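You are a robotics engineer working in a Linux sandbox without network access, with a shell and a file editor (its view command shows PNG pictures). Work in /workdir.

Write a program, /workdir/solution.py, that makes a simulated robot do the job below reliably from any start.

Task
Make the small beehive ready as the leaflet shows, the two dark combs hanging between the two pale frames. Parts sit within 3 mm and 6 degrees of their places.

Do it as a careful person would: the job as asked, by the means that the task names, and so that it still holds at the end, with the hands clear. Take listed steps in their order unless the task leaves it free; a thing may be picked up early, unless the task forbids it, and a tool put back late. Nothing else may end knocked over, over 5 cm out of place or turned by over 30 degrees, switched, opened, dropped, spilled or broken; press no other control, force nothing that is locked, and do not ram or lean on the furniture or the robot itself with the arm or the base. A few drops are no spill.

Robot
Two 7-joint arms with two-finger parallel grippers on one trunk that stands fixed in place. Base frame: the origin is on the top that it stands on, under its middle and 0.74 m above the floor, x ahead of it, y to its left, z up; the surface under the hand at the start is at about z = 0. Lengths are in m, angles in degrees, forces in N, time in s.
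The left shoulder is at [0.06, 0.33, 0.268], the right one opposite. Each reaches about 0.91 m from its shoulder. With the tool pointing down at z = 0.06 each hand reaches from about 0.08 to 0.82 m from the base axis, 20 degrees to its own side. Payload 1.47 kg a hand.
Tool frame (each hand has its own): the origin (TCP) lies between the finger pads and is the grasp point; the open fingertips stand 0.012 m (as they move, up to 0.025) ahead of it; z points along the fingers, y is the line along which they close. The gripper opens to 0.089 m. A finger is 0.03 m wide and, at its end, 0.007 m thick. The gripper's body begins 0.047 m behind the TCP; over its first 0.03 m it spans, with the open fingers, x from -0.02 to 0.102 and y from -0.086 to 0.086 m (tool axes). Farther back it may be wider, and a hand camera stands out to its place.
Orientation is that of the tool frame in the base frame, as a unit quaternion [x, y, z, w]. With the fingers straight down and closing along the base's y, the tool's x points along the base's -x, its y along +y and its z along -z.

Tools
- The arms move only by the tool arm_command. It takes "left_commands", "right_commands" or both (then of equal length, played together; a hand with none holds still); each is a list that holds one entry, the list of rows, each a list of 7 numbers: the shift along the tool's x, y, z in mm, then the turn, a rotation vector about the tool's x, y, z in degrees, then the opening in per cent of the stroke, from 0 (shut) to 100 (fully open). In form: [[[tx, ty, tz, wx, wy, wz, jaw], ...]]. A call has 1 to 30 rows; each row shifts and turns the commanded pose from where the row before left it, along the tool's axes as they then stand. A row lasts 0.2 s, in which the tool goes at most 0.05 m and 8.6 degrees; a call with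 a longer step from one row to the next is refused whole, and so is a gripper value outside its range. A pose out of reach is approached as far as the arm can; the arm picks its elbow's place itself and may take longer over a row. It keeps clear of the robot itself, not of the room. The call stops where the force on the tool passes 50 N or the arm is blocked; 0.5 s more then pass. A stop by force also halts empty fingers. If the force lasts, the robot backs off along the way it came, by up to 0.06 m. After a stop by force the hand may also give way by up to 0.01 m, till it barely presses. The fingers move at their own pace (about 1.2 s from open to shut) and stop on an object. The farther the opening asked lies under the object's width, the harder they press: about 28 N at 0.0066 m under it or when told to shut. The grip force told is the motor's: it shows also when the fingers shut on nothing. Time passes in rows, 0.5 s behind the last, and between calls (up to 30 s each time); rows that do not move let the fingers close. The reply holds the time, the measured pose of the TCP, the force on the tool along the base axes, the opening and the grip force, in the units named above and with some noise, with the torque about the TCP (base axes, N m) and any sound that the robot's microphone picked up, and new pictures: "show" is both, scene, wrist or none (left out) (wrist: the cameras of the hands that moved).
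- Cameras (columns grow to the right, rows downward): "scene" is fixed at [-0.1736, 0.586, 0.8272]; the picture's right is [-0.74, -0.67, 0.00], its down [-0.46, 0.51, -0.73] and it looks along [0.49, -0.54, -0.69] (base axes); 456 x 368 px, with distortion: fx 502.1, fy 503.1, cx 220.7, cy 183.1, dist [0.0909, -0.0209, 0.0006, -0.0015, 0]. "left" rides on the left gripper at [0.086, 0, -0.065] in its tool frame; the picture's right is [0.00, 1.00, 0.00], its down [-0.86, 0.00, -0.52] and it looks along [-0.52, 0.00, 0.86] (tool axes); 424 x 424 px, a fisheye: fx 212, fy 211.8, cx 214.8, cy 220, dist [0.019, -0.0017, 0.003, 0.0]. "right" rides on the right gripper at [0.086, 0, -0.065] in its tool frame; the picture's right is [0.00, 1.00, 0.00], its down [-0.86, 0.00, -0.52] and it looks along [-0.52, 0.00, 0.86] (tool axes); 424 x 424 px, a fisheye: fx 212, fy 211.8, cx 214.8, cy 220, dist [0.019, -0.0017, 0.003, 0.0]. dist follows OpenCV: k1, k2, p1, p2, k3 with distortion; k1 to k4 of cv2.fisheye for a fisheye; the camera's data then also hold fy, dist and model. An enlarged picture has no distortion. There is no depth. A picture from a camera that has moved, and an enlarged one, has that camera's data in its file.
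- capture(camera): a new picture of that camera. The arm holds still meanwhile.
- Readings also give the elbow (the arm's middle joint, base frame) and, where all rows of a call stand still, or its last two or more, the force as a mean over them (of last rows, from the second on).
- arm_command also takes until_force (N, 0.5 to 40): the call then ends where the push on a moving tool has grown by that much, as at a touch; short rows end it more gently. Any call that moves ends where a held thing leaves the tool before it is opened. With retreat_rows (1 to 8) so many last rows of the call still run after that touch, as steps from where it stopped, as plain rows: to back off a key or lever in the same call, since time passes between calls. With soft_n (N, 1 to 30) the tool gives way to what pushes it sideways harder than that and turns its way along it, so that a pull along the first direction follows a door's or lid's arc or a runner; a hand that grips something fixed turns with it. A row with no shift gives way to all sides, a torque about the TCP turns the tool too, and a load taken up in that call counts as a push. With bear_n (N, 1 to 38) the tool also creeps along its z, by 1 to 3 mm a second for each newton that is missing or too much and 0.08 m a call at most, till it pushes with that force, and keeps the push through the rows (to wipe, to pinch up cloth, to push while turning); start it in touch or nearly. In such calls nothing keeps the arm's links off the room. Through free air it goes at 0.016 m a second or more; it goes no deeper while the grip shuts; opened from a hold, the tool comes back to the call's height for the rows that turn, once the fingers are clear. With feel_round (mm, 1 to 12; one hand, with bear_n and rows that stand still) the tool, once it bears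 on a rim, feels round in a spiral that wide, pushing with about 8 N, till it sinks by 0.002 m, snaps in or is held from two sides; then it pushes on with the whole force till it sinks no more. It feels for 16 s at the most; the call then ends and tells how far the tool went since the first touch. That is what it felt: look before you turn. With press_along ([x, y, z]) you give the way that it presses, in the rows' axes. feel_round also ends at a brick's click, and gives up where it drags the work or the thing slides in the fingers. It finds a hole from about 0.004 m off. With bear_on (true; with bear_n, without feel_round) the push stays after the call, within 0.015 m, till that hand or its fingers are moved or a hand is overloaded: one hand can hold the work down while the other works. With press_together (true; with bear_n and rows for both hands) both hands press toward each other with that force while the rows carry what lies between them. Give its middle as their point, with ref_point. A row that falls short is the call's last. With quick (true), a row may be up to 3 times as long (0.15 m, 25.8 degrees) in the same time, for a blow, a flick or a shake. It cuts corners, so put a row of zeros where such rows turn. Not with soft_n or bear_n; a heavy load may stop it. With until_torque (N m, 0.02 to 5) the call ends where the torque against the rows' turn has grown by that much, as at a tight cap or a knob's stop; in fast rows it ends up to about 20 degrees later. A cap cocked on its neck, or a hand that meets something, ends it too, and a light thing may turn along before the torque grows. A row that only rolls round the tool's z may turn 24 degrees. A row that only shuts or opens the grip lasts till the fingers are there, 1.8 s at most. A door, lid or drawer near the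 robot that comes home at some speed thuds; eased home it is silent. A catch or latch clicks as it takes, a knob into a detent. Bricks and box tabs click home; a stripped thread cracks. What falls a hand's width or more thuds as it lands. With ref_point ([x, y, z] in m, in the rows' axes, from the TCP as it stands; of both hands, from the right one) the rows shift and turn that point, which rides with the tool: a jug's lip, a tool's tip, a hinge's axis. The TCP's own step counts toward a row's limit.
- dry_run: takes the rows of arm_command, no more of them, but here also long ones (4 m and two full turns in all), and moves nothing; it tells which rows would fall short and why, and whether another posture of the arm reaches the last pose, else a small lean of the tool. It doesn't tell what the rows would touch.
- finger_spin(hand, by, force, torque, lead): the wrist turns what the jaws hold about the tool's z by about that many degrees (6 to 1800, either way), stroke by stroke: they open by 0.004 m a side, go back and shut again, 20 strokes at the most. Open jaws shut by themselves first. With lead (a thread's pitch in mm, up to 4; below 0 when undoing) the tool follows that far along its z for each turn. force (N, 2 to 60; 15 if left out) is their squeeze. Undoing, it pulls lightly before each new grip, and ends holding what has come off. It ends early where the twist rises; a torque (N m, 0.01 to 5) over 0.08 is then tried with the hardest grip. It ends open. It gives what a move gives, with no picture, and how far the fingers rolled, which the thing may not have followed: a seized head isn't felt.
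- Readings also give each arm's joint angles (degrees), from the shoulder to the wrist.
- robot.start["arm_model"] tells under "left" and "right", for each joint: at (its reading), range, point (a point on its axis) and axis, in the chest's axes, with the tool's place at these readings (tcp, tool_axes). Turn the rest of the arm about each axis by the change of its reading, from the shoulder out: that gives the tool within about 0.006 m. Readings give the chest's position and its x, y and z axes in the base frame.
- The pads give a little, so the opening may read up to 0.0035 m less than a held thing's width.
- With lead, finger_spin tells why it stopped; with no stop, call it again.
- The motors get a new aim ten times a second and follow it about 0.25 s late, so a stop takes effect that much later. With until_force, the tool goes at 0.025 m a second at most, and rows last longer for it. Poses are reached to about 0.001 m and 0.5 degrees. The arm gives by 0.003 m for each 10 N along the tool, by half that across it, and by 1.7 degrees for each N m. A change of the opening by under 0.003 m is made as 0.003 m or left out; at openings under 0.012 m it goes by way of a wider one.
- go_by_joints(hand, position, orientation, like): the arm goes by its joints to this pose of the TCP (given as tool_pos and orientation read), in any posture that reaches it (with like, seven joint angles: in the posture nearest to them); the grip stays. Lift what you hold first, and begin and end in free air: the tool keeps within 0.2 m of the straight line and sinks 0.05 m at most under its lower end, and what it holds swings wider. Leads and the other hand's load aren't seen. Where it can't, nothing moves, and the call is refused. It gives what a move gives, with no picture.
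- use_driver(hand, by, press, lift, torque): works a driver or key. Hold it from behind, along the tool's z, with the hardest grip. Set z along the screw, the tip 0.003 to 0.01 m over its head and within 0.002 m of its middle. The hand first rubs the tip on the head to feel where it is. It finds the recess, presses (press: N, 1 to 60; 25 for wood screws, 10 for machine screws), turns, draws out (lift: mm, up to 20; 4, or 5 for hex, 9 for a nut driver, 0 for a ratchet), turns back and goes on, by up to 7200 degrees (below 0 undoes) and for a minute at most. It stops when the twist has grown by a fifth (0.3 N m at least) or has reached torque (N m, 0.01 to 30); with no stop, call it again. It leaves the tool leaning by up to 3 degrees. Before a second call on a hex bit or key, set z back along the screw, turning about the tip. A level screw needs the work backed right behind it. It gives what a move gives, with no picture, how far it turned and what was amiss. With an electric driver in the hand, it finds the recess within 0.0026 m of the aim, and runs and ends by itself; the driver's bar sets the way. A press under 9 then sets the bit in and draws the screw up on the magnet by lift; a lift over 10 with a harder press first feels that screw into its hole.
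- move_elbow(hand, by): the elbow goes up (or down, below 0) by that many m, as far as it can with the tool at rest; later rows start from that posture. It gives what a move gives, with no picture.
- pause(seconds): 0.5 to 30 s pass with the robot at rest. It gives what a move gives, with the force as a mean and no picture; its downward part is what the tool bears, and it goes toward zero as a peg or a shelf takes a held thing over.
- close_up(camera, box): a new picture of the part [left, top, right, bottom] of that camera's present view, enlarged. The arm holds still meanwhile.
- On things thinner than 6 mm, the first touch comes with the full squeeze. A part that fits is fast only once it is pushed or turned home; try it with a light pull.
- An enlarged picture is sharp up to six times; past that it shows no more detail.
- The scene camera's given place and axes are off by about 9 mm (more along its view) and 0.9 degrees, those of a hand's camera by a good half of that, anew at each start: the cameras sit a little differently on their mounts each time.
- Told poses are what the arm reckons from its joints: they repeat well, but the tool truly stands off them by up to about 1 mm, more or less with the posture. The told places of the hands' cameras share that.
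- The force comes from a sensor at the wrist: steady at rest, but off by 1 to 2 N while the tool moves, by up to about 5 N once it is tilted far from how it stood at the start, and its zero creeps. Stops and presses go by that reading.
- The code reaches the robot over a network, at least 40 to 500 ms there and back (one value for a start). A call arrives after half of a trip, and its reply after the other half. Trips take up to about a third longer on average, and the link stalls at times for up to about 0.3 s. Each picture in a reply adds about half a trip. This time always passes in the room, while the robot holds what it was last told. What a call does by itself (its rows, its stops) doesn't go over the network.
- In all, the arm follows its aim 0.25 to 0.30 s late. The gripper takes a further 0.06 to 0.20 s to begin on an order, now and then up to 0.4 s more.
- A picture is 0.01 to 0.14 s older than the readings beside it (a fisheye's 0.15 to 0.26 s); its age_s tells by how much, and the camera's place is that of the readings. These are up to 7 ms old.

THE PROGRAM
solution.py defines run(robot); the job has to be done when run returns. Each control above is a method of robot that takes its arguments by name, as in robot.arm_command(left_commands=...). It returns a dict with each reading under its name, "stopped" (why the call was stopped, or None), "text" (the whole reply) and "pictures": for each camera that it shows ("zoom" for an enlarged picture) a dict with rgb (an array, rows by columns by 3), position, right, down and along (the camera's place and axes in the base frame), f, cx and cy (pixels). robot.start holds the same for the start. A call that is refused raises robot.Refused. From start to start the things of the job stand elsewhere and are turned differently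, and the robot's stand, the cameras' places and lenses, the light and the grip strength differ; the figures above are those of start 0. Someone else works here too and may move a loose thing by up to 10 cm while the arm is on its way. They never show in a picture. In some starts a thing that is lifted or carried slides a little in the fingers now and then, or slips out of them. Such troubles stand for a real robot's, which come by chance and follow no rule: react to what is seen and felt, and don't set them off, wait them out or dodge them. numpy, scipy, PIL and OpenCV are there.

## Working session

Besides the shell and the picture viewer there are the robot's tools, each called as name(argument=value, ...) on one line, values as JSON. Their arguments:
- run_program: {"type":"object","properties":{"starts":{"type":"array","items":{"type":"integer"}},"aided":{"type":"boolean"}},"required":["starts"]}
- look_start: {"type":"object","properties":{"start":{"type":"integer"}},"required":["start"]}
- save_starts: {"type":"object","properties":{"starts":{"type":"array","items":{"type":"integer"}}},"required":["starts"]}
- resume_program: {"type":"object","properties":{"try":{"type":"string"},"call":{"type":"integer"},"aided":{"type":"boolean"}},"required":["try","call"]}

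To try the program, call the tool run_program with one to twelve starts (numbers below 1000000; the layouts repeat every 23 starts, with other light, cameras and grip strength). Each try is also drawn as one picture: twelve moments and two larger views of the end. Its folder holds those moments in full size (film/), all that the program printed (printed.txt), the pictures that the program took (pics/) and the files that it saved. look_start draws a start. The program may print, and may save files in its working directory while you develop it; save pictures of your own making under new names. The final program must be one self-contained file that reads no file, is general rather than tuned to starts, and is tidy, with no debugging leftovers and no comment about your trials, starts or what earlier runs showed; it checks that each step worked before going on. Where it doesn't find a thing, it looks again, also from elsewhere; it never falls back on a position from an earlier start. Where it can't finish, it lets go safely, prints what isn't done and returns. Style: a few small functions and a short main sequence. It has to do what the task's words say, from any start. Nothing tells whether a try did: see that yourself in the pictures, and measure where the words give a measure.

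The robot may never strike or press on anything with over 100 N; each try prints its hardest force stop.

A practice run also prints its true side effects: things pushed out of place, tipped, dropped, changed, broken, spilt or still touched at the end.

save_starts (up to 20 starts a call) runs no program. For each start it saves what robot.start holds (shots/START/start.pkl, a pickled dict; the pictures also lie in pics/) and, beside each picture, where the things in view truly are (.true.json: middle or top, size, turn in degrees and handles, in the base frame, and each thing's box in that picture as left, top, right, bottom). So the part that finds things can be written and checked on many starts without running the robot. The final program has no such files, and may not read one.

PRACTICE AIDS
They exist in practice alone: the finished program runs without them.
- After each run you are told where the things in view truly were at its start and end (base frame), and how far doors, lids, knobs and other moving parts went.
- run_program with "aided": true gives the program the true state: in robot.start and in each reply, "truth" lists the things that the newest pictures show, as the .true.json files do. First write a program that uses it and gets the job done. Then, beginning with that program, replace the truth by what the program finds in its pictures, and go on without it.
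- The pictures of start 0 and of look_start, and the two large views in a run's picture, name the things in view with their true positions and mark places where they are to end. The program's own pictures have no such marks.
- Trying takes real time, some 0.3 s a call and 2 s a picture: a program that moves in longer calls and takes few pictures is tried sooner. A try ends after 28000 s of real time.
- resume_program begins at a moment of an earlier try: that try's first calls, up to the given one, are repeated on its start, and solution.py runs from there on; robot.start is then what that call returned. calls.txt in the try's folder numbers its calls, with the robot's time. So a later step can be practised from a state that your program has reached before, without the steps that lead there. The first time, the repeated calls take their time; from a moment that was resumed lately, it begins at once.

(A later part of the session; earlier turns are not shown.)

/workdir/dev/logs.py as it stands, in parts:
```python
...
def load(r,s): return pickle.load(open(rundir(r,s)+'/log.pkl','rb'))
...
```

```bash
cd /workdir/src; cat b_models* | sed -n 1,200p; grep -n "^def \|^class " c_vision*
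```

```text
# ---------------------------------------------------------------- the things

SIDES = (1, -1)
ROUND = 18      # the period of round things
FRAME_PLACES = (23, -13, -49, -85)
HOLDER_PLACES = (100, 60, 20, -20)

HIVE = Shape(
    *[solid for s in SIDES for solid in (
        box(123, (s * 62.2, s * 68), (12.5, 120), "green"),
        box((s * 117.3, s * 123), 62.2, (12.5, 120), "green"),
        box((s * 107.2, s * 117.3), 58.1, (12, 112)),
        box(117.3, (s * 58.1, s * 62.2), (12, 112)),
        box(107.2, (s * 52.2, s * 58.1), (12, 100.5)),
        *[box(x, (s * 52.3, s * 57.7), (100.5, 106.8))
          for x in ((33.3, 107), (-2.7, 12.5), (-38.7, -23.5), (-74.7, -59.5), (-107, -95.5))],
        *[box(x, (s * 46.5, s * 52.2), (12, 99.5)) for x in ((39.9, 44.7), (51.3, 56.1))],
        box((-40 + s * 26.3, -40 + s * 32), (-76.5, -68), (11.5, 49.5)),
        box((-40 + s * 19.1, -40 + s * 26.3), (-76.5, -73.7), (11.5, 49.5)))],
    box(123, 68, (0, 12.5), edges="s"),
    box((-80, 0), (-97, -68), (0, 11.5)), density=1.5)

HOLDER = Shape(
    box(120, 63.7, (0, 12)),
    *[solid for s in SIDES for solid in (
        box((-44, 120), (s * 50.5, s * 62), (86, 96)),
        *[box((x - 5, x + 5), (s * 50.5, s * 62), (12, 86), edges="") for x in (-39, 115)],
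        *[box((x - 3, x + 3), (s * 50.5, s * 63), (96, 101), edges="") for x in (-40, 0, 40, 80)],
        *[box((x + s * 3.6, x + s * 8.3), 19.7, (12, 34)) for x in (-104.8, -67.5)])], density=1.5)
COMB, FOUNDATION = (
    Shape(box(8.9, 56.6, (78.6, 88)), box(7.8, 41, (0, 7)), *[box(7.8, (s * 41, s * 48), (0, 78.6)) for s in SIDES],
          box(wax, 41, (7, 78.6)), period=180) for wax in (9.9, 1))
EXCLUDER = Shape(box(2.4, 43.3, (0, 98.3), "metal", "t"),
                 *[box(2.4, (s * 43.8, s * 51), (0, 98.3)) for s in SIDES], period=180)
TROUGH = Shape(
    *[solid for s in SIDES for solid in (
        box((s * 20.7, s * 23.4), 50, (0, 69.7)),
        box(20.7, (s * 47.3, s * 50), (0, 69.7), edges="t"))],
    box(20.4, 2.4, (2, 96.6)), box(23.4, 50, (0, 2.3), edges="b"),
    period=180, patches=[box(19, (s * 5, s * 45), (0, 66), "shade") for s in SIDES])
FLOAT = Shape(box(18.9, 18.9, (0, 10.3), "cork"), disc(6, (10.3, 89.5)), disc(5, (89.5, 90.5), "cork", "t"),
              period=90)
ON_KNOB = shift(z=5) @ turn("x", 71) @ shift(0, 9, -30)
ON_LEDGE = shift(z=17) @ turn("x", 88) @ shift(z=-30)
SLIDE = Shape(box(24.95, (-3.45, 0), (0, 59.9)), box(6.8, (-17.7, -3.45), (38.6, 58.8)),
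              *[box((x - 1.25, x + 1.25), (-3.46, -3.45), (5.2, 23.6)) for x in np.arange(-2.5, 3) * 5.65],
              rests=(ON_KNOB, ON_LEDGE), patches=[box(25, 28, (0, 13), "yellow")])
CROWN = Shape(box(116, 61, (0, 6.65), "pale"), box((9.2, 24.4), 39.6, (6.65, 22.2)),
              disc(14.3, (6.65, 6.66), edges="t", x=81.6), disc(7.9, (6.65, 6.66), edges="t", x=-31.2))
BUNG = Shape(disc(12.1, (0, 6.4)), disc(18.2, (6.4, 18.5)), disc(16.2, (18.5, 20.5), "cork", "t"),
             density=1, period=ROUND)
CAGE = Shape(disc(6.8, (0, 39.7)), disc(12.1, (39.7, 51.9)), disc(10.1, (51.9, 54), "yellow", "t"),
             density=1, period=ROUND)
ROOF = Shape(box(134.4, 79, (35, 38.3), "metal"), box(133, 78, (0, 35)), box(58.4, 9.5, (38.3, 56.3), "red"),
             period=180)
CAGE_STAND = Shape(box(18, 52, (0, 8), "pale cork"), disc(12, (8, 50), y=-35))
LEAFLET = Shape(
    box(210, (0, 3), (0, 297), T=shift(y=-96) @ turn("x", -27)),
    box(210, (3, 40), (22, 297), edges="", T=shift(y=-96) @ turn("x", -27)),
    box(210, (0, 96), (0, 150), edges=""), density=1.5,
    patches=[box(210, (-96, -90), (0, 6), "paper"),
             *[box((s * 202, s * 210), (z / 2 - 116, z / 2 - 76), (0, z), "paper") for s in SIDES for z in (45, 120)]])
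STAND = Shape(*[disc(radius, z, x=60, y=330 * s) for s in SIDES for radius, z in ((64, (0, 180)), (75, (180, 340)))],
              disc(52, (0, 70)), box((-120, 64), 34, (0, 105)), box((-80, 20), 20, (105, 350)), density=0.7)
RESTING_ARM = Shape(disc(110, (150, 640), x=24), density=0.5)     # the room that the other arm keeps from it


def stocked_holder(places, with_excluder):
    """The holder with frames at these places."""
    return Shape(*HOLDER.solids, *[box((-70, -65), 51, (12, 110))] * with_excluder,
                 *[box((x - 9.5, x + 9.5), 57, (96, 106), "comb pale") for x in places],
                 *[box((x - 4, x + 4), 48, (18, 96), edges="") for x in places], density=1.5)


def fingertip(gap):
    """How far the fingertips stand ahead of the tool's origin."""
    return np.sqrt(55 ** 2 - (gap / 2 - 9) ** 2) - 30


@lru_cache(maxsize=None)
def fingers_shape(gap):
    tip, half = fingertip(gap), gap / 2
    return Shape(*[solid for s in SIDES for solid in (
        box(15, (s * half, s * (half + 7)), (tip - 40, tip)),
        box(8, (s * half, s * (half + 14)), (tip - 42, tip - 9)),
        box(15, (s * half, s * (half + 30)), (-47, tip - 42)),
        box(15, (s * half, s * (half + 52)), (-75, tip - 58)))], box((-20, 30), 50, (-100, -47)), density=1)


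WRIST = Shape(box(37, 50, (-150, -100)), box((-56, -30), 17, (-122, -80)), disc(46, (-300, -150)),
              box((30, 115), 15, (-125, -90)), box((76, 115), 15, (-100, -62)), density=0.8)
24:def sample(image, pixels):
29:def batches(poses):
33:def strength_of(slope):
37:def direction(across):
42:class Camera:
54:class View:
157:def table_colour(views):
170:def colour_map(views, masks, colour, z):
182:def stencil(outlines, yaw, size):
192:def suggest(shape, views, known, yaws):
211:class Trace:
253:def traces(thing, views, others):
257:def linearise(place, state, marks):
267:def importance(slopes):
273:def search(marks, slopes, moves, effort):
291:def settle(marks, slopes, state, reach, firmness):
304:def fit(thing, views, spread, others=(), axes=None, effort=60, camera=None):
335:def nearest(views, place, count=4):
339:def find(thing, views, known, yaws=None):
351:def calibrate(camera, hive, close, wide):
378:class Evidence:
458:def footing(thing, known):
467:def overlap(*things):
472:def hunt(shape, views, known, centre, reach):
```

```bash
cd /workdir/src; cat c_vision*
```

```text
# ---------------------------------------------------------------- seeing

# Red, green and blue as multiples of the table's, and how much the tint may differ from that.
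COLOURS = {
    "green": ((0.62, 0.85, 0.83), (0.45, 0.11, 0.10)),
    "yellow": ((1.37, 1.23, 0.58), (0.35, 0.12, 0.22)),
    "comb": ((1.37, 0.81, 0.62), (0.30, 0.13, 0.10)),
    "red": ((1.04, 0.51, 0.49), (0.30, 0.18, 0.10)),
    "pale": ((1.45, 1.40, 1.19), (0.17, 0.08, 0.06)),
    "cork": ((1.07, 0.93, 0.72), (0.22, 0.06, 0.07)),
    "metal": ((0.92, 0.99, 1.10), (0.30, 0.05, 0.05)),
    "shade": ((0.41, 0.42, 0.43), (0.30, 0.06, 0.07)),
    "wax": ((1.15, 1.05, 0.66), (0.25, 0.08, 0.10)),
    "brood": ((0.62, 0.42, 0.30), (0.30, 0.12, 0.12)),
    "white": ((1.45, 1.52, 1.62), (0.18, 0.04, 0.04)),
    "paper": ((1.20, 1.23, 1.30), (0.30, 0.04, 0.04)),
}
CELL = 3
GRID = np.stack(np.meshgrid(np.arange(-90, 800, CELL), np.arange(-960, 880, CELL), [0],
                            indexing="ij"), -1)[:, :, 0]


def sample(image, pixels):
    return cv2.remap(image, pixels.astype(np.float32), None, cv2.INTER_LINEAR,
                     borderMode=cv2.BORDER_REPLICATE)


def batches(poses):
    return np.array_split(poses, 1 + len(poses) // 500)


def strength_of(slope):
    return np.clip(slope / 0.05 - 0.25, 0, 1)


def direction(across):
    """Which of eight directions is nearest to each of these."""
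    return np.rint(np.arctan2(across[:, 1], across[:, 0]) * 8 / np.pi).astype(int) % 8


class Camera:
    """What is learnt of a hand camera: how it truly sits, and how it sees the table."""

    def __init__(self):
        self.mount, self.table = np.eye(4), None

    def tint(self, rgb):
        """Brightness, red over green and green over blue, as logarithms against the table."""
        logs = np.log((np.minimum(rgb, 255) / self.table + 0.1) / 1.1)
        return np.float32(logs @ [[1 / 3, 1, 0], [1 / 3, -1, 1], [1 / 3, 0, -1]])


class View:
    """One picture, with the hand as it then stood."""

    def __init__(self, picture, camera, hand):
        self.rgb, self.camera, self.hand = picture["rgb"], camera, hand
        axes = np.transpose([picture[k] for k in ("right", "down", "along")])
        self.told = pose(np.multiply(picture["position"], 1000), Rotation.from_matrix(axes).as_matrix())
        self.fisheye = picture["dist"] if picture.get("model") == "fisheye" else None
        self.focal = np.array([picture["f"], picture.get("fy", picture["f"])])
        self.centre = np.array([picture["cx"], picture["cy"]]) - 0.5

    @property
    def T(self):
        return self.told @ self.camera.mount

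    def carried(self, hand):
        """The picture as if taken where the hand is now, to measure what the hand holds."""
        self.told, self.hand = hand.T @ inv(self.hand.T) @ self.told, hand
        return self

    @cached_property
    def tint(self):
        return self.camera.tint(cv2.GaussianBlur(np.float32(self.rgb), (0, 0), 0.7))

    @cached_property
    def ridges(self):
        """The strength of the picture's edges, for each of eight directions."""
        down, right = np.gradient(self.tint * np.float32((1, 1.5, 1.5)), axis=(0, 1))
        pixels, layers = np.indices(self.rgb.shape[:2])[::-1].transpose(1, 2, 0), []
        for angle in np.arange(8) * np.pi / 8:
            way = np.float32([np.cos(angle), np.sin(angle)])
            slope, other = (norm(right * a + down * b, axis=2) for a, b in (way, way[::-1] * (-1, 1)))
            peak = (slope > sample(slope, pixels - way)) & (slope >= sample(slope, pixels + way))
            layers.append(strength_of(slope) * (peak & (other < 0.6 * slope)))
        return np.dstack(layers)

    def nearness(self, blur):
        """How near each pixel is to an edge of each direction."""
        return np.minimum(cv2.GaussianBlur(self.ridges, (0, 0), blur) * 2.5 * blur, 1)

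    def surprise(self, blur):
        """The nearness, less what is usual round there."""
        near = self.nearness(blur)
        return np.float16(near - cv2.GaussianBlur(near, (0, 0), 20) - 0.05)

    def likeness(self, colours, leeway=1):
        """How much each pixel looks like one of the colours named."""
        apart = [(self.tint - self.camera.tint(self.camera.table * ratio)) / spread / leeway
                 for ratio, spread in map(COLOURS.get, colours.split())]
        return np.float32(np.exp(-0.5 * np.square(apart).sum(-1).min(0)))

    def project(self, points):
        local = apply(inv(self.T), points)
        flat, depth = local[..., :2], local[..., 2:]
        if self.fisheye is None:
            return self.centre + self.focal * flat / np.maximum(depth, 1)
        off = norm(flat, axis=-1, keepdims=True) + 1e-9
        angle = np.arctan2(off, depth)
        bent = angle * np.polyval([*self.fisheye[::-1], 1], angle ** 2)
        return self.centre + self.focal * flat * bent / off

    def backdrop(self, things):
        """For each pixel, which thing it should show (0 for none, 1 for the hand) and how far away."""
        size = self.rgb.shape[1::-1]
        flat = (np.dstack(np.meshgrid(*[np.arange(1.5, n, 4) for n in size])) - self.centre) / self.focal
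        off = norm(flat, axis=2, keepdims=True) + 1e-9
        angle = np.arctan(off) if self.fisheye is None else off / np.polyval([*self.fisheye[::-1], 1], off ** 2)
        far = apply(self.T, 2000 * np.dstack([flat / off * np.sin(angle), np.cos(angle)]).reshape(-1, 3))
        hidden = np.array([np.zeros(len(far)), *[thing.hides(self.T[:3, 3], far) for thing in (self.hand, *things)]])
        return [cv2.resize(image.reshape(flat.shape[:2]), size, interpolation=cv2.INTER_NEAREST)
                for image in (np.uint8(hidden.argmax(0)), np.float32(2000 - 2000 * hidden.max(0)))]

    def inside(self, pixels):
        middle = (np.array(self.rgb.shape[1::-1]) - 1) / 2
        inside = (abs(pixels - middle) < middle - 3).all(-1)
        if self.fisheye is not None:
            inside &= norm(pixels - self.centre, axis=-1) < 1.09 * self.focal[0]
        return inside

    def index(self, pixels):
        """The nearest row and column."""
        return tuple(np.rint(pixels[..., 1 - i]).astype(int).clip(0, self.rgb.shape[i] - 1) for i in (0, 1))

    def sees(self, points, depth):
        """Whether points lie in front of the backdrop, and the index of their pixels."""
        pixels = self.project(points)
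        index = self.index(pixels)
        return self.inside(pixels) & (norm(points - self.T[:3, 3], axis=1) < depth[index] + 5), index

    def uncovered(self, things):
        """A mask of the pixels that show neither the hand nor one of these things,
        but for the low ones that other things may lie on or under."""
        mask = np.ones(self.rgb.shape[:2], np.float32)
        for thing in (self.hand, *things):
            for outline, heights, _, _, T in thing.shape.solids:
                if thing.shape not in (HOLDER, BUNG) or heights[1] > 25:
                    ring = np.linspace(outline, np.roll(outline, 1, 0), 4).reshape(-1, 2)
                    points = apply(thing.T @ T, [(*p, z) for p in ring for z in heights])
                    pixels = self.project(points).clip(-2000, 2000).round().astype(np.int32)
                    cv2.fillConvexPoly(mask, cv2.convexHull(pixels), 0)
        return mask


def table_colour(views):
    """The commonest colour in the middle of the work place."""
    points = GRID[50:210:3, 200:440:3]
    pixels = np.concatenate([sample(v.rgb, at)[v.inside(at)] for v in views
                             for at in [v.project(points)]]) + 1.0
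    colour = np.median(pixels, axis=0)
    for _ in range(5):
        logs = np.log(pixels / colour)
        apart = abs(logs - 0.8 * logs.mean(1, keepdims=True)).sum(1)
        colour = np.median(pixels[apart < np.median(apart)], axis=0)
    return colour


def colour_map(views, masks, colour, z):
    """How much each place at this height looks like the colour, over all views."""
    points = GRID + (0, 0, z)
    total, weights = 0, 0.1
    for view, mask in zip(views, masks):
        pixels, rays = view.project(points), view.T[:3, 3] - points
        weight = view.inside(pixels) * sample(mask, pixels) * (rays[..., 2] / norm(rays, axis=-1)) ** 6
        total = total + weight * sample(view.likeness(colour), pixels)
        weights = weights + weight
    return np.float32(total / weights)


def stencil(outlines, yaw, size):
    """A filter that answers to a colour inside the outlines and none of it just round them."""
    image = np.zeros((2 * size + 1,) * 2, np.uint8)
    for outline in outlines:
        cells = outline @ turn("z", yaw)[:2, :2].T / CELL + size
        cv2.fillConvexPoly(image, np.int32(cells[:, ::-1] * 16), 1, shift=4)
    ring = cv2.dilate(image, np.ones((7, 7), np.uint8)) - image
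    return np.float32(image / image.sum() - ring / ring.sum())


def suggest(shape, views, known, yaws):
    """The likeliest poses of a shape on the table, by its colour patches, each with its score."""
    masks = [view.uncovered(known) for view in views]
    maps = [colour_map(views, masks, *patch) for patch in shape.patches]
    size = int(shape.radius * 1.2 / CELL) + 5
    found, best = [], []
    for yaw in yaws:
        score = sum(cv2.filter2D(image, -1, stencil(outlines, yaw, size), borderType=cv2.BORDER_CONSTANT)
                    for image, outlines in zip(maps, shape.patches.values())) / len(maps)
        peaks = np.argwhere((score == cv2.dilate(score, np.ones((9, 9)))) & (score > 0.08))
        found += [(score[i, j], GRID[i, j], yaw) for i, j in peaks]
    for score, place, yaw in sorted(found, key=lambda f: -f[0]):
        if len(best) == 6 or best and score < best[0][0] / 2:
            break
        if all(norm(place - other) > 20 or abs(wrap(yaw - turned, shape.period)) > 45 for _, other, turned in best):
            best.append((score, place, yaw))
    return [(score, shift(*place) @ turn("z", yaw) @ rest) for score, place, yaw in best for rest in shape.rests]


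class Trace:
    """A thing's edge points that a view should show, and the picture's edges across them."""

    def __init__(self, thing, view, others):
        self.thing, self.view, shape = thing, view, thing.shape
        eye = view.T[:3, 3]
        seen = np.flatnonzero(shape.facing(apply(inv(thing.T), eye)))
        seen = seen[view.inside(view.project(apply(thing.T, shape.points[seen])))]
        outside = apply(thing.T, shape.points + 0.3 * (shape.left + shape.right))
        for cover in (thing, view.hand, *others):
            seen = seen[cover.hides(eye, outside[seen]) == 0]
        self.points = shape.points[seen]
        self.pixels = view.project(apply(thing.T, self.points))
        along = view.project(apply(thing.T, self.points + shape.ways[seen])) - self.pixels
        self.along = along / (norm(along, axis=1, keepdims=True) + 1e-9)
        self.across = self.along[:, ::-1] * (-1, 1)

    def offsets(self):
        """How far across its edge each point has come since the trace was made."""
        now = self.view.project(apply(self.thing.T, self.points))
        return ((now - self.pixels) * self.across).sum(1)

    def support(self, poses, weights, blur):
        """For each pose, the weight of the points that then lie near an edge of their direction."""
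        view, used = self.view, np.flatnonzero(weights)
        near, ways = view.nearness(blur), direction(self.across[used])
        return np.concatenate([near[(*view.index(view.project(apply(some, self.points[used]))), ways)] @ weights[used]
                               for some in batches(poses)])

    def edges(self, reach):
        """Strength and place of the edges along each point's normal, by half pixels."""
        steps = np.arange(-2 * reach - 2, 2 * reach + 3) / 2
        line = self.pixels[:, None] + self.across[:, None] * steps[:, None]
        tint = sum(sample(self.view.tint, line + k * self.along[:, None]) for k in (-1.5, 0, 1.5)) / 3
        slope = norm((tint[:, 2:] - tint[:, :-2]) * (1, 1.5, 1.5), axis=2)
        strength = strength_of(slope[:, 1:-1]) * (slope[:, 1:-1] >= np.maximum(slope[:, :-2], slope[:, 2:]))
        peaks = np.log(slope + 1e-6) + 1.5 * tint[:, 1:-1, 0]     # a logarithm moves edges to their dark side
        before, here, after = peaks[:, :-2], peaks[:, 1:-1], peaks[:, 2:]
        beside = (before - after) / np.minimum(before - 2 * here + after, -1e-6) / 4
        return strength, steps[2:-2] + beside.clip(-1.5, 1.5)


def traces(thing, views, others):
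    return [trace for view in views for trace in [Trace(thing, view, others)] if len(trace.points)]


def linearise(place, state, marks):
    """How the marks' offsets change with each entry of the state."""
    columns = []
    for nudge in np.eye(len(state)) * 0.01:
        place(state + nudge)
        columns.append(np.concatenate([mark.offsets() for mark in marks]) / 0.01)
    place(state)
    return np.array(columns)


def importance(slopes):
    """Weights that sum to one and favour the points which alone fix some part of the pose."""
    leverage = (slopes * np.linalg.solve(slopes @ slopes.T + 30 * np.eye(len(slopes)), slopes)).sum(0)
    return (leverage / leverage.sum() + 1 / len(leverage)) / 2


def search(marks, slopes, moves, effort):
    """The state, within about two units each way, that puts the most points on edges."""
    random = np.random.default_rng(0)
    weights = importance(slopes)
    picks = np.bincount(np.searchsorted(np.cumsum(weights), np.arange(0.002, 1, 0.005)), minlength=len(weights))
    picks = np.split(picks, np.cumsum([len(mark.points) for mark in marks]))
    size = np.percentile(norm(slopes, axis=0), 90)
    states = np.zeros((1, 6))
    for scale, count in ((2.3, 60 * effort), (0.5, effort), (0.2, effort), (0.07, effort)):
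        steps = random.uniform(-scale, scale, (count, len(states), 6))
        steps[0] = 0
        states = (states + steps).reshape(-1, 6)
        poses = moves(states)
        score = sum(mark.support(poses, pick, max(1, size * min(scale, 0.6) / 3)) for mark, pick in zip(marks, picks))
        states = states[np.argsort(0.004 * (states ** 2).sum(1) - score / 200)[:25]]
    return states[0]


def settle(marks, slopes, state, reach, firmness):
    """The step that draws the points to their nearest edges, and the share that then lies on one."""
    strength, places = (np.concatenate(a) for a in zip(*[mark.edges(reach) for mark in marks]))
    best = np.argmax(strength * np.exp(-(places / reach) ** 2), axis=1)
    strength, places = (a[np.arange(len(a)), best] for a in (strength, places))
    step = np.zeros(len(state))
    for _ in range(6):
        weights = strength / (1 + ((step @ slopes - places) / (reach / 4)) ** 2)
        step = np.linalg.solve(slopes * weights @ slopes.T + firmness * np.eye(len(state)),
                               slopes * weights @ places - firmness * state)
    return step, strength * np.exp(-(step @ slopes - places) ** 2) @ importance(slopes)


def fit(thing, views, spread, others=(), axes=None, effort=60, camera=None):
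    """Fit the thing's pose, and a camera's mount if given, to the views. The pose may be off by
    spread along and about axes (upright ones through its middle); with no effort to search, by a
    fifth of that. Gives the share of edges met, or nan if too few are in view."""
    start, axes = thing.T, shift(*thing.middle) if axes is None else axes
    mount = camera and camera.mount
    others = [other for other in others if other is not thing]

    def moves(states):
        return axes @ twist(states[..., :6] * spread) @ inv(axes) @ start

    def place(state):
        thing.T = moves(state)
        if camera:
            camera.mount = mount @ twist(state[6:] * (15, 15, 15, 2.5, 2.5, 2.5))

    state, share = np.zeros(12 if camera else 6), 0
    for reach in [0] * (effort > 0) + [3, 2, 2]:
        marks = traces(thing, views, others)
        if sum(len(mark.points) for mark in marks) < 25:
            return np.nan
        slopes = linearise(place, state, marks)
        if reach:
            step, share = settle(marks, slopes, state, reach, 1 if effort else 25)
        else:
            step = search(marks, slopes, moves, effort)
        state = state + step
        place(state)
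    return share


def nearest(views, place, count=4):
    return sorted(views, key=lambda view: norm(view.T[:2, 3] - place[:2]))[:count]


def find(thing, views, known, yaws=None):
    """Look for a thing in views from above. Gives the share of its edges met."""
    step = 5 if thing.shape.radius > 100 else 18
    best = 0, 0, None
    for score, thing.T in suggest(thing.shape, views, known, yaws or range(0, thing.shape.period, step)):
        share = fit(thing, nearest(views, thing.middle), (5, 5, 3, 0, 0, 0.6 * step), known, effort=20)
        if score * share ** 2 > best[0] and room(thing, known) > -8:
            best = score * share ** 2, share, thing.T
    _, share, thing.T = best
    return share


def calibrate(camera, hive, close, wide):
    """Learn which way round the hive stands, and how a camera sits, so that its views of the hive agree."""
    options, corners = [], hive.shape.points[::50]
    for start in [shift(z=-hive.T[2, 3]) @ hive.T @ turn("z", yaw) for yaw in (0, 180)]:
        shares, seen = 0, []
        for view in close:
            hive.T = start
            shares += np.nan_to_num(fit(hive, [view], (7, 7, 9, 0.4, 0.4, 1), effort=300))
            seen.append(inv(view.T) @ hive.T)
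        options.append((shares, start, seen))
    _, start, seen = max(options, key=lambda option: option[0])

    def misses(state):
        camera.mount, hive.T = twist(state[:6]), start @ shift(*state[6:8]) @ turn("z", state[8])
        apart = [apply(view.T @ T, corners) - apply(hive.T, corners) for view, T in zip(close, seen)]
        return np.r_[np.ravel(apart), state[:6] * (0.3, 0.3, 0.3, 4, 4, 4)]

    misses(least_squares(misses, np.zeros(9)).x)
    return fit(hive, close + wide, (10, 10, 0, 0, 0, 2.5), effort=0, camera=camera)


# ---------------------------------------------------------------- finding what has fallen

LOOKS = {COMB: "comb wax brood", FOUNDATION: "pale cork wax", EXCLUDER: "metal", TROUGH: "white paper shade",
         FLOAT: "cork", BUNG: "cork", SLIDE: "yellow", CAGE: "yellow", CROWN: "pale cork", ROOF: "metal red"}


class Evidence:
    """What views say of a thing that may lie in any way, on anything, within reach of a centre."""

    def __init__(self, shape, views, known, centre, reach):
        self.shape, self.views, self.random, self.pitch = shape, views, np.random.default_rng(0), reach / 40
        self.low = np.maximum(centre - reach, (-np.inf, -np.inf, -2 - 1.5 * self.pitch))
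        ranges = map(np.arange, self.low, np.minimum(centre + reach, (np.inf, np.inf, 220)), [self.pitch] * 3)
        grid = np.stack(np.meshgrid(*ranges, indexing="ij"), -1)
        backdrops = [view.backdrop(known) for view in views]
        self.depths, self.points, self.size = [depth for _, depth in backdrops], grid.reshape(-1, 3), grid.shape[:3]
        self.odds = np.mean([self.colour_odds(view, *backdrop) for view, backdrop in zip(views, backdrops)], axis=0)
        self.surprises = {blur: [view.surprise(blur) for view in views] for blur in (4, 1.5)}
        self.odds[self.points[:, 2] < -2] = -3
        for thing in known:
            for near in np.array_split(np.flatnonzero(thing.distance_to_box(self.points) < 0), 30):
                self.odds[near[thing.distance(self.points[near]) < -2]] = -3
        remoteness = norm((self.points - centre)[:, :2], axis=1) / reach
        self.likely = np.maximum(self.odds + 0.1, 0.001) ** 2 / (0.1 + remoteness)
        jutting = np.min([shape.distance(shape.points + side) for side in (shape.left, shape.right)], axis=0) > 0.3
        lengths = np.cumsum(shape.shown * jutting)
        self.rim = np.searchsorted(lengths, self.random.uniform(0, lengths[-1], 250))

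    def colour_odds(self, view, behind, depth):
        """How much each point's colour speaks for the thing, against what is known to lie behind it."""
        like = view.likeness(LOOKS[self.shape], (1.6, 1.3, 1.3))
        usual = ((np.bincount(behind.flat, like.flat) + 30) / (np.bincount(behind.flat) + 600)).clip(0.05, 0.55)[behind]
        odds = like * np.log(0.55 / usual) + (1 - like) * np.log(0.45 / (1 - usual))
        seen, pixels = view.sees(self.points, depth)
        return seen * odds[pixels]

    def colours(self, poses):
        cells = np.rint((apply(poses, self.shape.skin) - self.low) / self.pitch).astype(int)
        return self.odds[np.ravel_multi_index(np.moveaxis(cells, -1, 0), self.size, "clip")].mean(-1)

    def edges(self, poses, blur):
        shape, rim, total = self.shape, self.rim, 0
        points, ahead = (apply(poses, p[rim]) for p in (shape.points, shape.points + shape.ways))
        for view, depth, surprise in zip(self.views, self.depths, self.surprises[blur]):
            used = np.nonzero(shape.facing(inv(poses)[:, :3] @ view.T[:, 3], rim))
            along = view.project(ahead[used]) - view.project(points[used])
            seen, pixels = view.sees(points[used], depth)
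            met = surprise[(*pixels, direction(along[:, ::-1] * (-1, 1)))]
            total = total + np.bincount(used[0], seen * met, len(poses))
        return total / len(self.views) / shape.facing(np.array([500, 400, 600]), rim).sum()

    def ranked(self, poses, blur):
        return np.argsort(np.concatenate([-self.colours(some) - 5 * self.edges(some, blur) for some in batches(poses)]))

    def guesses(self, count=2500):
        """Poses drawn where the colours are, more than half of them lying flat on some side."""
        random, shape = self.random, self.shape
        turns = Rotation.random(count, random).as_matrix()
        hull = ConvexHull(shape.points)
        sides = hull.equations[np.argmin(turns[:, 2] @ hull.equations[:, :3].T, axis=1), :3]
        leaning = np.cross(sides, turns[:, 2]) * (random.random((count, 1)) < 0.6)
        turns = turns @ Rotation.from_rotvec(-leaning * (1 + (leaning ** 2).sum(1, keepdims=True) / 5)).as_matrix()
        places = random.choice(self.points, count, p=self.likely / self.likely.sum())
        poses = pose(places, turns) @ pose(-random.choice(shape.skin, count))
        poses[:, 2, 3] -= np.minimum(apply(poses, shape.points[hull.vertices])[..., 2].min(1), 0)
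        return poses[np.argsort(-self.colours(poses))[:count // 5]]

    def best(self):
        """The best few poses, reached from many guesses by ever smaller steps."""
        poses, shape, best = np.concatenate([self.guesses() for _ in range(40)]), self.shape, []
        poses = poses[self.ranked(poses, 4)[:600]]
        for scale in np.geomspace(12, 1.5, 14):
            steps = self.random.normal(0, scale, (16, len(poses), 6)) * np.repeat((shape.radius / 100, 1), 3)
            steps[::2, :, 2:5], steps[0] = 0, 0
            middles = pose(apply(poses, [shape.middle])[:, 0])
            tries = twist(steps.reshape(-1, 6)).reshape(16, -1, 4, 4)
            tries = (middles @ tries @ inv(middles) @ poses).reshape(-1, 4, 4)
            order = self.ranked(tries, 4 if scale > 4 else 1.5)
            firsts = np.sort(np.unique(order % len(poses), return_index=True)[1])
            poses = tries[order[firsts[:int(0.85 * len(poses))]]]
        for T in poses:
            if len(best) < 10 and all(shape.distance(apply(inv(other) @ T, shape.points)).max() > 4 for other in best):
                best.append(T)
        return best


def footing(thing, known):
    """How far a thing's middle lies inside the points that it may rest on."""
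    points = thing.points
    near = [other for other in known if other.distance_to_box(points).min() < 4]
    feet = np.concatenate([points[points[:, 2] < 4], *[a.points[b.distance(a.points) < 4]
                                                       for other in near for a, b in permutations((thing, other))]])
    return min(((feet - thing.middle) @ turn("z", yaw)[0, :3]).max(initial=-20) for yaw in range(0, 360, 20))


def overlap(*things):
    """How much of one of two things lies inside the other."""
    return max(np.mean(a.distance(apply(b.T, b.shape.skin)) < 0) for a, b in permutations(things))


def hunt(shape, views, known, centre, reach):
    """Look for a shape that may lie in any way, on anything. Gives the score and the pose of the best find."""
    evidence, thing, middle = Evidence(shape, views, known, centre, reach), Thing("", shape), pose(shape.middle)
    best = -np.inf, pose(centre)
    for T, flip in product(evidence.best(), (np.eye(4), *[turn(axis, 180) for axis in "xyz"])):
        thing.T = T @ middle @ flip @ inv(middle)
        share = fit(thing, views, np.repeat((2, 150 / shape.radius), 3), known, effort=40)
        (colours,), (edges,) = evidence.colours(thing.T[None]), evidence.edges(thing.T[None], 1.5)
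        score = (4 * min(share, 3 * edges) + colours + 2.7 * edges
                 + 0.1 * min(0, room(thing, known) + 2) + 0.06 * min(0, footing(thing, known)))
        if score > best[0] and all(overlap(thing, other) < 0.3 for other in known):
            best = score, thing.T
    return best
```

```bash
cd /workdir/dev; cat t_seat.py; for s in 135 137 140 142; do echo == $s; grep -B5 -A1 "hunt in place True" ../runs/036_start$s/log.txt | grep -v " go \| ar " | cut -c1-170 | grep -v "hive \["; done
```

```text
from logs import *
from t_plan import R
NM={'pale frame': 'foundation frame', 'comb': 'comb frame', 'float': 'cork float', 'roof': 'hive roof'}
half=int(sys.argv[1])
dirs=sorted(d for r in (32,33,34,35) for d in glob.glob('/workdir/runs/%03d_*'%r))
B=Bench(R); B.arms=[]; out=[]
for d in dirs[half::2]:
    try: L=pickle.load(open(d+'/log.pkl','rb'))
    except Exception: continue
    for i,f in enumerate(L['fits']):
        if 'reach' not in f: continue
        th,V,others,_=mkfit(L,i)
        hive=[o for o in others if o.name=='hive'][0]; B.hive.T=hive.T
        for p in B.parts: p.carrier=p.base; p.local=p.places[0]
        inplace=[p for p in B.parts if any(o.shape is p.shape and norm(o.middle-p.middle)<6 for o in others)]
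        k=len(inplace)
        tr=[t for v in f['views'] for t in L['views'][v]['truth'] or []]
        for p in B.parts[max(0,k-1):k+1]:
            if len(V)<4 and norm((p.middle-f['centre'])[:2])>70: continue
            B.things=[o for o in others if norm(o.middle-p.middle)>6 or o.shape is not p.shape]
            seated=p in inplace or any(t['name']==NM.get(p.name,p.name) and norm(np.multiply(t['centre'],1000)-p.middle)<4 for t in tr)
            s,m=B.follow(p,V,(1,1,0.6,0.3,0.3,1),margin=0.1)
            e=Evidence.__new__(Evidence)
            cols=[]
            pts=apply(p.T,p.shape.points-1.0*(p.shape.left+p.shape.right)+1.3*p.shape.left)
            for v in V:
                vis=v.inside(v.project(pts))
                for c in (p,v.hand,*B.things): vis&=c.hides(v.T[:3,3],pts)==0
                cols+=list(v.likeness(LOOKS[p.shape],(1.6,1.3,1.3))[v.index(v.project(pts))][vis])
            out.append((d[-12:],i,p.name,len(V),seated,s,m,np.mean(cols) if cols else np.nan,p.name==f['name'] and p not in inplace))
            p.carrier=p.base; p.local=p.places[0]
pickle.dump(out,open('/tmp/seat%d.pkl'%half,'wb'))
== 135
 458.0 fit#232 feeder trough [56, 57, 58] share 0.80 d [-0. -0. -0.  0.  0. -0.] at [ 142.9 -188.1   12.2    9.    -0.1   -0. ] 
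 458.0 fit#233* float [56, 57, 58] share 0.68 d [ 0.3 -2.1  0.4 -0.1  0.1 -0. ] at [ 147.1 -215.    15.7    9.     0.    -0.2] 
 458.0 fit#234 float [56, 57, 58] share 0.68 d [ 0. -0.  0. -0.  0. -0.] at [ 147.2 -215.1   15.7    8.9    0.    -0.2] 
 458.0 fit#235* float [56, 57, 58] share 0.68 d [ 0.4 -2.2  0.5 -0.2  0.  -0. ] at [ 147.2 -215.2   15.8    9.     0.    -0.3] 
 458.0 fit#236 float [56, 57, 58] share 0.69 d [ 0. -0. -0. -0.  0. -0.] at [ 147.2 -215.2   15.8    9.     0.    -0.3] 
 458.0 hunt in place True
 458.0 hunt fit#237 float [56, 57, 58] near [ 147. -215.   63.] score 3.36 (array([ 147., -215.,   61.]), 'tilt 0') true ([0.147, -0.215, 0.061], 0)
--
 520.7 fit#246 feeder trough [62, 63, 64] share 0.84 d [-0.  0. -0.  0. -0. -0.] at [ 142.8 -188.1   11.8    9.    -0.1   -0. ] 
 520.7 fit#247* float [62, 63, 64] share 0.70 d [ 0.4 -2.1  0.4 -0.  -0.  -0. ] at [ 147.2 -214.9   15.2    9.    -0.1   -0. ] 
 520.7 fit#248 float [62, 63, 64] share 0.70 d [ 0.  -0.1  0.  -0.  -0.  -0. ] at [ 147.2 -215.    15.2    9.    -0.1   -0.1] 
 520.7 fit#249* float [62, 63, 64] share 0.70 d [ 0.5 -2.2  0.4 -0.1 -0.  -0.2] at [ 147.3 -215.1   15.2    8.9   -0.1   -0.2] 
 520.7 fit#250 float [62, 63, 64] share 0.70 d [-0. -0.  0. -0. -0. -0.] at [ 147.3 -215.2   15.2    8.9   -0.1   -0.2] 
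 520.7 hunt in place True
 520.7 hunt fit#251 float [62, 63, 64] near [ 147. -215.   62.] score 3.36 (array([ 148., -215.,   61.]), 'tilt 1') true ([0.147, -0.215, 0.061], 0)
--
1152.8 fit#577* entrance slide [133, 134, 135] share 0.71 d [-0.2  1.1  0.  -0.4 -0.3 -0.2] at [ 252.1 -101.1   11.3 -171.7    0.2    0.5] 
1152.8 fit#578 entrance slide [133, 134, 135] share 0.72 d [-0.  0.  0. -0. -0. -0.] at [ 252.1 -101.1   11.4 -171.7    0.2    0.5] 
1152.8 fit#579* entrance slide [133, 134, 135] share 0.73 d [-0.2  1.2  0.1 -0.5 -0.3  0. ] at [ 252.2 -101.1   11.4 -171.4    0.2    0.6] 
1152.8 fit#580 entrance slide [133, 134, 135] share 0.73 d [ 0.  0. -0. -0. -0. -0.] at [ 252.2 -101.1   11.4 -171.4    0.2    0.6] 
1152.8 hunt in place True
1152.8 hunt fit#581 entrance slide [133, 134, 135] near [251. -81.  44.] score 4.10 (array([251., -92.,  42.]), 'tilt 1') true ([0.25, -0.092, 0.042], 1)
== 137
 310.1 fit#114* queen excluder [33, 34, 35] share 0.74 d [ 0.2 -0.4 -0.4 -0.2  0.   0.3] at [327.7 151.3  12.  -87.3  -0.2  -0. ] 
 310.1 fit#115 queen excluder [33, 34, 35] share 0.75 d [ 0. -0. -0. -0.  0.  0.] at [327.7 151.2  11.9 -87.3  -0.2  -0. ] 
 310.1 fit#116* queen excluder [33, 34, 35] share 0.76 d [ 1.1 -0.3 -0.5 -0.1  0.2  0.3] at [328.4 151.5  11.9 -87.3  -0.1  -0.2] 
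 310.1 fit#117 queen excluder [33, 34, 35] share 0.77 d [ 0.1 -0.  -0.  -0.   0.   0. ] at [328.5 151.4  11.8 -87.3  -0.1  -0.2] 
 310.1 hunt in place True
 310.1 hunt fit#118 queen excluder [33, 34, 35] near [333. 155.  66.] score 4.09 (array([328., 167.,  63.]), 'tilt 18') true ([0.329, 0.152, 0.061], 0)
== 140
 302.6 fit#114* queen excluder [33, 34, 35] share 0.70 d [-0.2 -0.  -0.8 -0.  -0.   0. ] at [ 270.3 -232.7   11.8  165.3    0.    -0. ] 
 302.6 fit#115 queen excluder [33, 34, 35] share 0.71 d [-0.   0.  -0.1 -0.   0.   0. ] at [ 270.3 -232.7   11.7  165.3    0.    -0. ] 
 302.6 fit#116* queen excluder [33, 34, 35] share 0.71 d [-0.2  0.1 -1.  -0.   0.   0. ] at [ 270.3 -232.6   11.6  165.3   -0.     0. ] 
 302.6 fit#117 queen excluder [33, 34, 35] share 0.71 d [-0.  -0.1 -0.   0.  -0.   0. ] at [ 270.3 -232.7   11.6  165.3   -0.     0. ] 
 302.6 hunt in place True
 302.6 hunt fit#118 queen excluder [33, 34, 35] near [ 273. -227.   61.] score 3.83 (array([ 264., -213.,   62.]), 'tilt 13') true ([0.271, -0.233, 0.061], 0)
--
 450.1 fit#169* queen excluder [47, 48, 49] share 0.73 d [-0.   0.4 -0.4  0.2 -0.   0.1] at [ 270.6 -232.1   12.1  165.4   -0.    -0.2] 
 450.1 fit#170 queen excluder [47, 48, 49] share 0.74 d [-0.   0.1 -0.   0.   0.   0. ] at [ 270.6 -232.    12.1  165.4   -0.    -0.2] 
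 450.1 fit#171* queen excluder [47, 48, 49] share 0.73 d [-0.   0.4 -0.6  0.2 -0.   0.1] at [ 270.6 -232.    11.9  165.4   -0.    -0.2] 
 450.1 fit#172 queen excluder [47, 48, 49] share 0.74 d [-0.  0.  0.  0.  0.  0.] at [ 270.6 -232.    11.9  165.4   -0.    -0.2] 
 450.1 hunt in place True
 450.1 hunt fit#173 queen excluder [47, 48, 49] near [ 261. -213.   60.] score 3.72 (array([ 262., -229.,   62.]), 'tilt 11') true ([0.271, -0.233, 0.061], 0)
--
1013.3 fit#454* comb [103, 104, 105] share 0.71 d [ 0.4  0.3 -0.4  0.2  0.1  0.2] at [ 322.5 -262.4   22.3  167.    -0.2   -0.2] 
1013.3 fit#455 comb [103, 104, 105] share 0.72 d [ 0.   0.1 -0.   0.   0.   0. ] at [ 322.5 -262.3   22.2  167.    -0.2   -0.2] 
1013.3 fit#456* comb [103, 104, 105] share 0.71 d [ 0.4  0.4 -0.6  0.2  0.1  0.1] at [ 322.5 -262.4   22.1  167.    -0.1   -0.1] 
1013.3 fit#457 comb [103, 104, 105] share 0.72 d [ 0.   0.1 -0.   0.   0.  -0. ] at [ 322.5 -262.3   22.1  167.    -0.2   -0.1] 
1013.3 hunt in place True
1013.3 hunt fit#458 comb [103, 104, 105] near [ 322. -264.   67.] score 4.04 (array([ 323., -262.,   66.]), 'tilt 1') true ([0.323, -0.263, 0.066], 0)
== 142
1014.9 fit#574 crown board [128, 129, 130] share 0.63 d [ 0. -0.  0. -0.  0.  0.] at [291.  150.  112.4 -94.3   0.    0.3] 
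1014.9 fit#575* queen cage [128, 129, 130] share 0.67 d [ 0.8 -0.3  0.3  0.   0.1  0. ] at [294.3 180.9  79.6 -94.3   0.    0.2] 
1014.9 fit#576 queen cage [128, 129, 130] share 0.66 d [ 0. -0.  0. -0.  0.  0.] at [294.3 180.9  79.7 -94.3   0.    0.2] 
1014.9 fit#577* queen cage [128, 129, 130] share 0.66 d [ 0.8 -0.3  0.3 -0.   0.   0. ] at [294.4 180.9  79.7 -94.2   0.    0.3] 
1014.9 fit#578 queen cage [128, 129, 130] share 0.66 d [ 0. -0.  0. -0.  0.  0.] at [294.4 180.9  79.7 -94.2   0.    0.3] 
1014.9 hunt in place True
1014.9 hunt fit#579 queen cage [128, 129, 130] near [302. 174. 141.] score 4.25 (array([295., 181., 107.]), 'tilt 1') true ([0.294, 0.181, 0.106], 0)
```

```bash
cd /workdir/dev; cat > /tmp/b.py <<'E'
import pickle,numpy as np
o=sum([pickle.load(open('/tmp/seat%d.pkl'%h,'rb')) for h in (0,1)],[])
for n in sorted({x[2] for x in o}):
    for close in (1,0):
        a=[x for x in o if x[2]==n and (x[3]<5)==close]
        print(n,'close' if close else 'wide','seated',np.sort([x[5] for x in a if x[4]]).round(2)[:12],'not',np.sort(np.nan_to_num([x[5] for x in a if not x[4]]))[::-1].round(2)[:8])
E
python3 /tmp/b.py
```

```text
comb close seated [0.54 0.6  0.61 0.61 0.68] not [0.51 0.33 0.33 0.32]
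comb wide seated [0.56 0.6  0.61 0.62 0.65 0.67] not [0.5  0.32 0.3  0.3  0.3  0.3  0.3  0.3 ]
crown board close seated [] not []
crown board wide seated [0.73 0.75 0.79 0.8  0.81] not [0.56 0.53 0.52 0.5  0.49 0.48 0.47]
entrance slide close seated [0.63 0.65 0.67 0.67 0.69 0.69 0.69 0.69 0.69 0.7  0.7  0.7 ] not []
entrance slide wide seated [0.47 0.48 0.52 0.53 0.53 0.57 0.61 0.61 0.61 0.62 0.63 0.66] not [0.5  0.39 0.37 0.35 0.35 0.3  0.3  0.  ]
feed bung close seated [] not []
feed bung wide seated [0.59 0.6  0.61 0.62 0.62 0.64 0.64] not [0.3 0.3 0.3 0.3 0.3]
feeder trough close seated [] not [0.36 0.32 0.32]
feeder trough wide seated [0.68 0.68 0.69 0.69 0.7  0.73 0.75 0.76 0.76 0.79] not [0.41 0.4  0.38 0.36 0.34 0.32 0.31 0.3 ]
float close seated [] not [0.35 0.3  0.3 ]
float wide seated [0.74 0.78] not [0.38 0.37 0.33 0.32 0.31 0.3  0.3  0.3 ]
pale frame close seated [0.54 0.6  0.63 0.63] not []
pale frame wide seated [0.5  0.52 0.53 0.55 0.55 0.56 0.57 0.57 0.58 0.61 0.61 0.63] not [0.32]
queen cage close seated [0.64 0.67 0.67 0.67 0.68] not [0.68 0.67]
queen cage wide seated [0.65 0.65 0.68 0.69 0.7 ] not [0.68 0.66]
queen excluder close seated [] not [0.55 0.45]
queen excluder wide seated [0.6  0.62 0.65 0.66 0.66 0.71] not [0.47 0.47 0.46 0.45 0.44 0.43 0.39]
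```

```bash
cd /workdir/dev; W=160 ./lg 036 135 815 850 ; echo; W=160 ./lg 036 143 1215 1300 | cut -c1-150; grep -h "cage stand" ../runs/036_start143/log.txt | head -8 | cut -c1-160
```

```text
  95.7 find cage stand share 0.61 [ 270.4 -673.6   -2.9  -82.6    0.     0. ] 1.5s
 242.9 fit#114* cage stand [32, 33, 34, 36] share 0.52 d [-0.   0.6  0.   0.   0.  -0.1] at [ 270.3 -673.1   -2.8  -82.7    0.     0. ] 
 242.9 fit#115 cage stand [32, 33, 34, 36] share 0.53 d [0.  0.1 0.  0.  0.  0.1] at [ 270.3 -673.    -2.8  -82.5    0.     0. ] 
 242.9 fit#116* cage stand [32, 33, 34, 36] share 0.54 d [-0.1  0.7  0.2  0.   0.   0. ] at [ 270.2 -672.9   -2.6  -82.5    0.     0. ] 
 242.9 fit#117 cage stand [32, 33, 34, 36] share 0.53 d [ 0.1  0.  -0.   0.   0.  -0. ] at [ 270.4 -672.9   -2.6  -82.6    0.     0. ] 
 464.8 fit#211* cage stand [57, 58, 59, 61] share 0.55 d [-0.  -1.   0.2  0.   0.   0.1] at [ 270.3 -674.    -2.6  -82.4    0.     0. ] 
 464.8 fit#212 cage stand [57, 58, 59, 61] share 0.55 d [-0.  -0.2 -0.   0.   0.  -0. ] at [ 270.3 -674.2   -2.6  -82.5    0.     0. ] 
 464.8 fit#213* cage stand [57, 58, 59, 61] share 0.56 d [-0.3 -1.3 -0.1  0.   0.   0. ] at [ 270.1 -674.3   -3.   -82.5    0.     0. ] sed: can't read /workdir/runs/030_start135/log.txt: No such file or directory
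sed: can't read /workdir/runs/030_start143/log.txt: No such file or directory
```

```bash
cd /workdir/dev; cat lg; W=160 ./lg 36 135 815 850 ; echo; W=160 ./lg 36 143 1235 1300 | cut -c1-150
```

```text
#!/bin/bash
# lg RUN START FROM TO [pattern-to-drop]
sed 's/  */ /g; s/\[ /[/g; s/ \]/]/g' /workdir/runs/$(printf %03d $1)_start$2/log.txt | awk -v a=$3 -v b=$4 '$1>=a && $1<=b' | grep -Ev "${5:-fit#}" | cut -c1-${W:-140}
 816.4 r ar 1 [150.8 -799.8 399.7 0.1 -0. -179.8] gap 59.5 F [-0.4 -0.3 0.] 
 819.4 r go 0 [591.8 -363.1 290.9 13.9 0.2 179.3] gap 59.5 F [-0.2 -0.4 0.1] [1 11 -5 94 0 76 -18] 
 822.4 r go 0 [232.1 199.7 175.6 27.5 0.2 -179.9] gap 59.5 F [-0.4 -0.4 0.3] [71 19 1 101 0 60 45] 
 825.6 r ar 5 [232.5 200.3 78. 27.9 -0.6 179.9] gap 59.5 F [-0.2 -0.2 0.3] 
 828.8 r ar 1 5 [233.8 200.3 60.2 28. 1. 179.9] gap 59.5 F [-0.3 -0.3 0.1] 
 831.1 r ar 8 4 [232.8 200.5 37.6 28. 1. 179.9] gap 59.5 F [-0.3 -0.2 0.3] 
 833.2 r ar 1 [230.6 203.4 42.1 28.1 0.8 -179.6] gap 4.0 F [-0.2 -0.4 0.] STOP row 1 (right hand): the held thing left the tool
 833.2 TROUBLE the grip missed
 834.5 r ar 1 [230.5 203.7 42.1 28.2 0.8 -179.6] gap 10.0 F [-0.1 -0.4 0.] 
 838.0 r ar 14 [233. 203.6 181.1 28.2 0.7 -179.5] gap 10.0 F [-0.2 -0.4 0.1] 
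 841.2 r go 0 [592.3 -362.7 293.1 14. -0.2 -179.7] gap 10.0 F [-0.3 -0.2 0.3] [-5 11 1 93 0 76 -18] 
 843.4 r go 0 [149.2 -799.2 400. -0.1 -0.3 -179.8] gap 10.0 F [-0.3 -0.5 -0.2] [-68 2 -12 86 1 92 -80] 
 845.9 l go 0 [169.7 570.6 400.4 0. 0.2 180.] gap 21.5 F [0. 0.1 0.] [-62 -39 -2 122 -1 97 -64] 
 849.5 l go 0 [348.3 530.9 400. 0.1 0.1 -180.] gap 21.5 F [-0.2 0.1 0.4] [-36 -23 1 111 0 92 -35] 

1240.0 r ar 1 [301.8 -92.4 225.8 -29.7 -24.1 179.8] gap 31.9 F [-1.5 -1. -0.8] 
1241.8 r go 0 [443.2 -352. 204.3 -103.1 -10.5 -177.3] gap 31.9 F [-0.9 -0.7 -0.1] [-1 -15 4 137 -12 59 111] 
1244.4 r go 0 [321.1 -681.7 179.7 -177.6 0.1 -179.9] gap 31.9 F [-1. -0.8 -0.4] [-50 -3 -4 129 0 54 124] 
1247.9 r ar 4 [319.2 -682.6 111.4 -178.2 0.1 -180.] gap 31.9 F [-0.9 -0.8 -0.3] 
1250.8 r ar 1 5 [318.7 -682.7 97.4 -178.6 0.5 -179.8] gap 31.9 F [-1. -0.8 -0.4] 
1251.6 r ar 1 [320. -682. 98.3 -178.6 0.5 -179.8] gap 31.9 F [-1.1 -0.9 -0.5] 
1254.0 r ar 9 4 [320.1 -682.8 72.5 -178.6 0.5 -179.8] gap 31.9 F [-1.1 -0.7 -0.2] 
1255.2 r ar 1 [320.1 -682.8 72.6 -178.6 0.5 -179.8] gap 23.5 F [-1.1 -0.9 -0.1] 
1257.0 r ar 6 [320. -682.3 96.4 -178.6 0.5 -179.8] gap 23.5 F [-1. -1. -0.7] 
1259.7 r ar 11 [319.9 -681.9 219.5 -178.6 0.5 -179.8] gap 23.5 F [-1.1 -1. -0.9] 
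1265.1 r go 0 [346.7 -214.2 231.4 120.4 -0.3 -179.7] gap 23.5 F [-0.8 -0.9 -0.4] [23 -32 -1 145 0 67 -98] 
1267.5 r ar 1 [336.1 -224. 218.7 120.3 0.2 -180.] gap 23.5 F [-1. -0.8 -0.4] 
1270.1 r ar 1 5 [335.6 -223.5 218.8 120.4 -0.7 -179.3] gap 23.5 F [-0.9 -0.8 -0.5] 
1271.9 r ar 6 5 [335.9 -223.7 191.7 120.4 -0.7 -179.3] gap 23.5 F [-1. -0.8 -0.4] 
1274.3 r ar 1 5 [335.4 -224.7 188.5 120.4 0. -179.2] gap 23.5 F [-1. -0.8 -0.5] 
1275.2 r ar 1 [334.9 -223.4 188.1 120.4 -0. -179.3] gap 23.5 F [-1.2 -0.8 -0.4] 
1277.1 r ar 13 3 [335.3 -223.5 181.4 120.4 0.1 -179.1] gap 23.5 F [-1. -1.1 -0.3] STOP row 7 (right hand): touch
1289.8 r ar 2 [328.7 -227.5 144.9 120.1 0.2 179.9] gap 23.5 F [5.7 -3.2 5.8] 
1291.5 r ar 1 [328.7 -227.7 144.7 120.1 0.2 179.9] gap 32.4 F [-0.8 -0.9 -0.3] 
1293.0 r ar 5 [325.4 -227.1 165.3 120.1 0.1 -179.4] gap 32.4 F [-0.8 -0.8 -0.4] 
1294.4 r ar 4 [325.8 -227. 225.3 120.1 0.1 -179.5] gap 32.4 F [-0.8 -0.9 -0.7] 
1297.0 done queen cage [0.3 -2.9 -1.1 0.3 0.3 0.7]
1297.0 ===== roof [447.9 -580.6 -0.9 92. 0. 0.]
1297.0 -- pick right roof grasp(w19 c0)
1298.4 r ar 1 [325.7 -227.1 224.9 120. 0.1 -179.4] gap 27.1 F [-0.9 -0.8 -0.5] 
```

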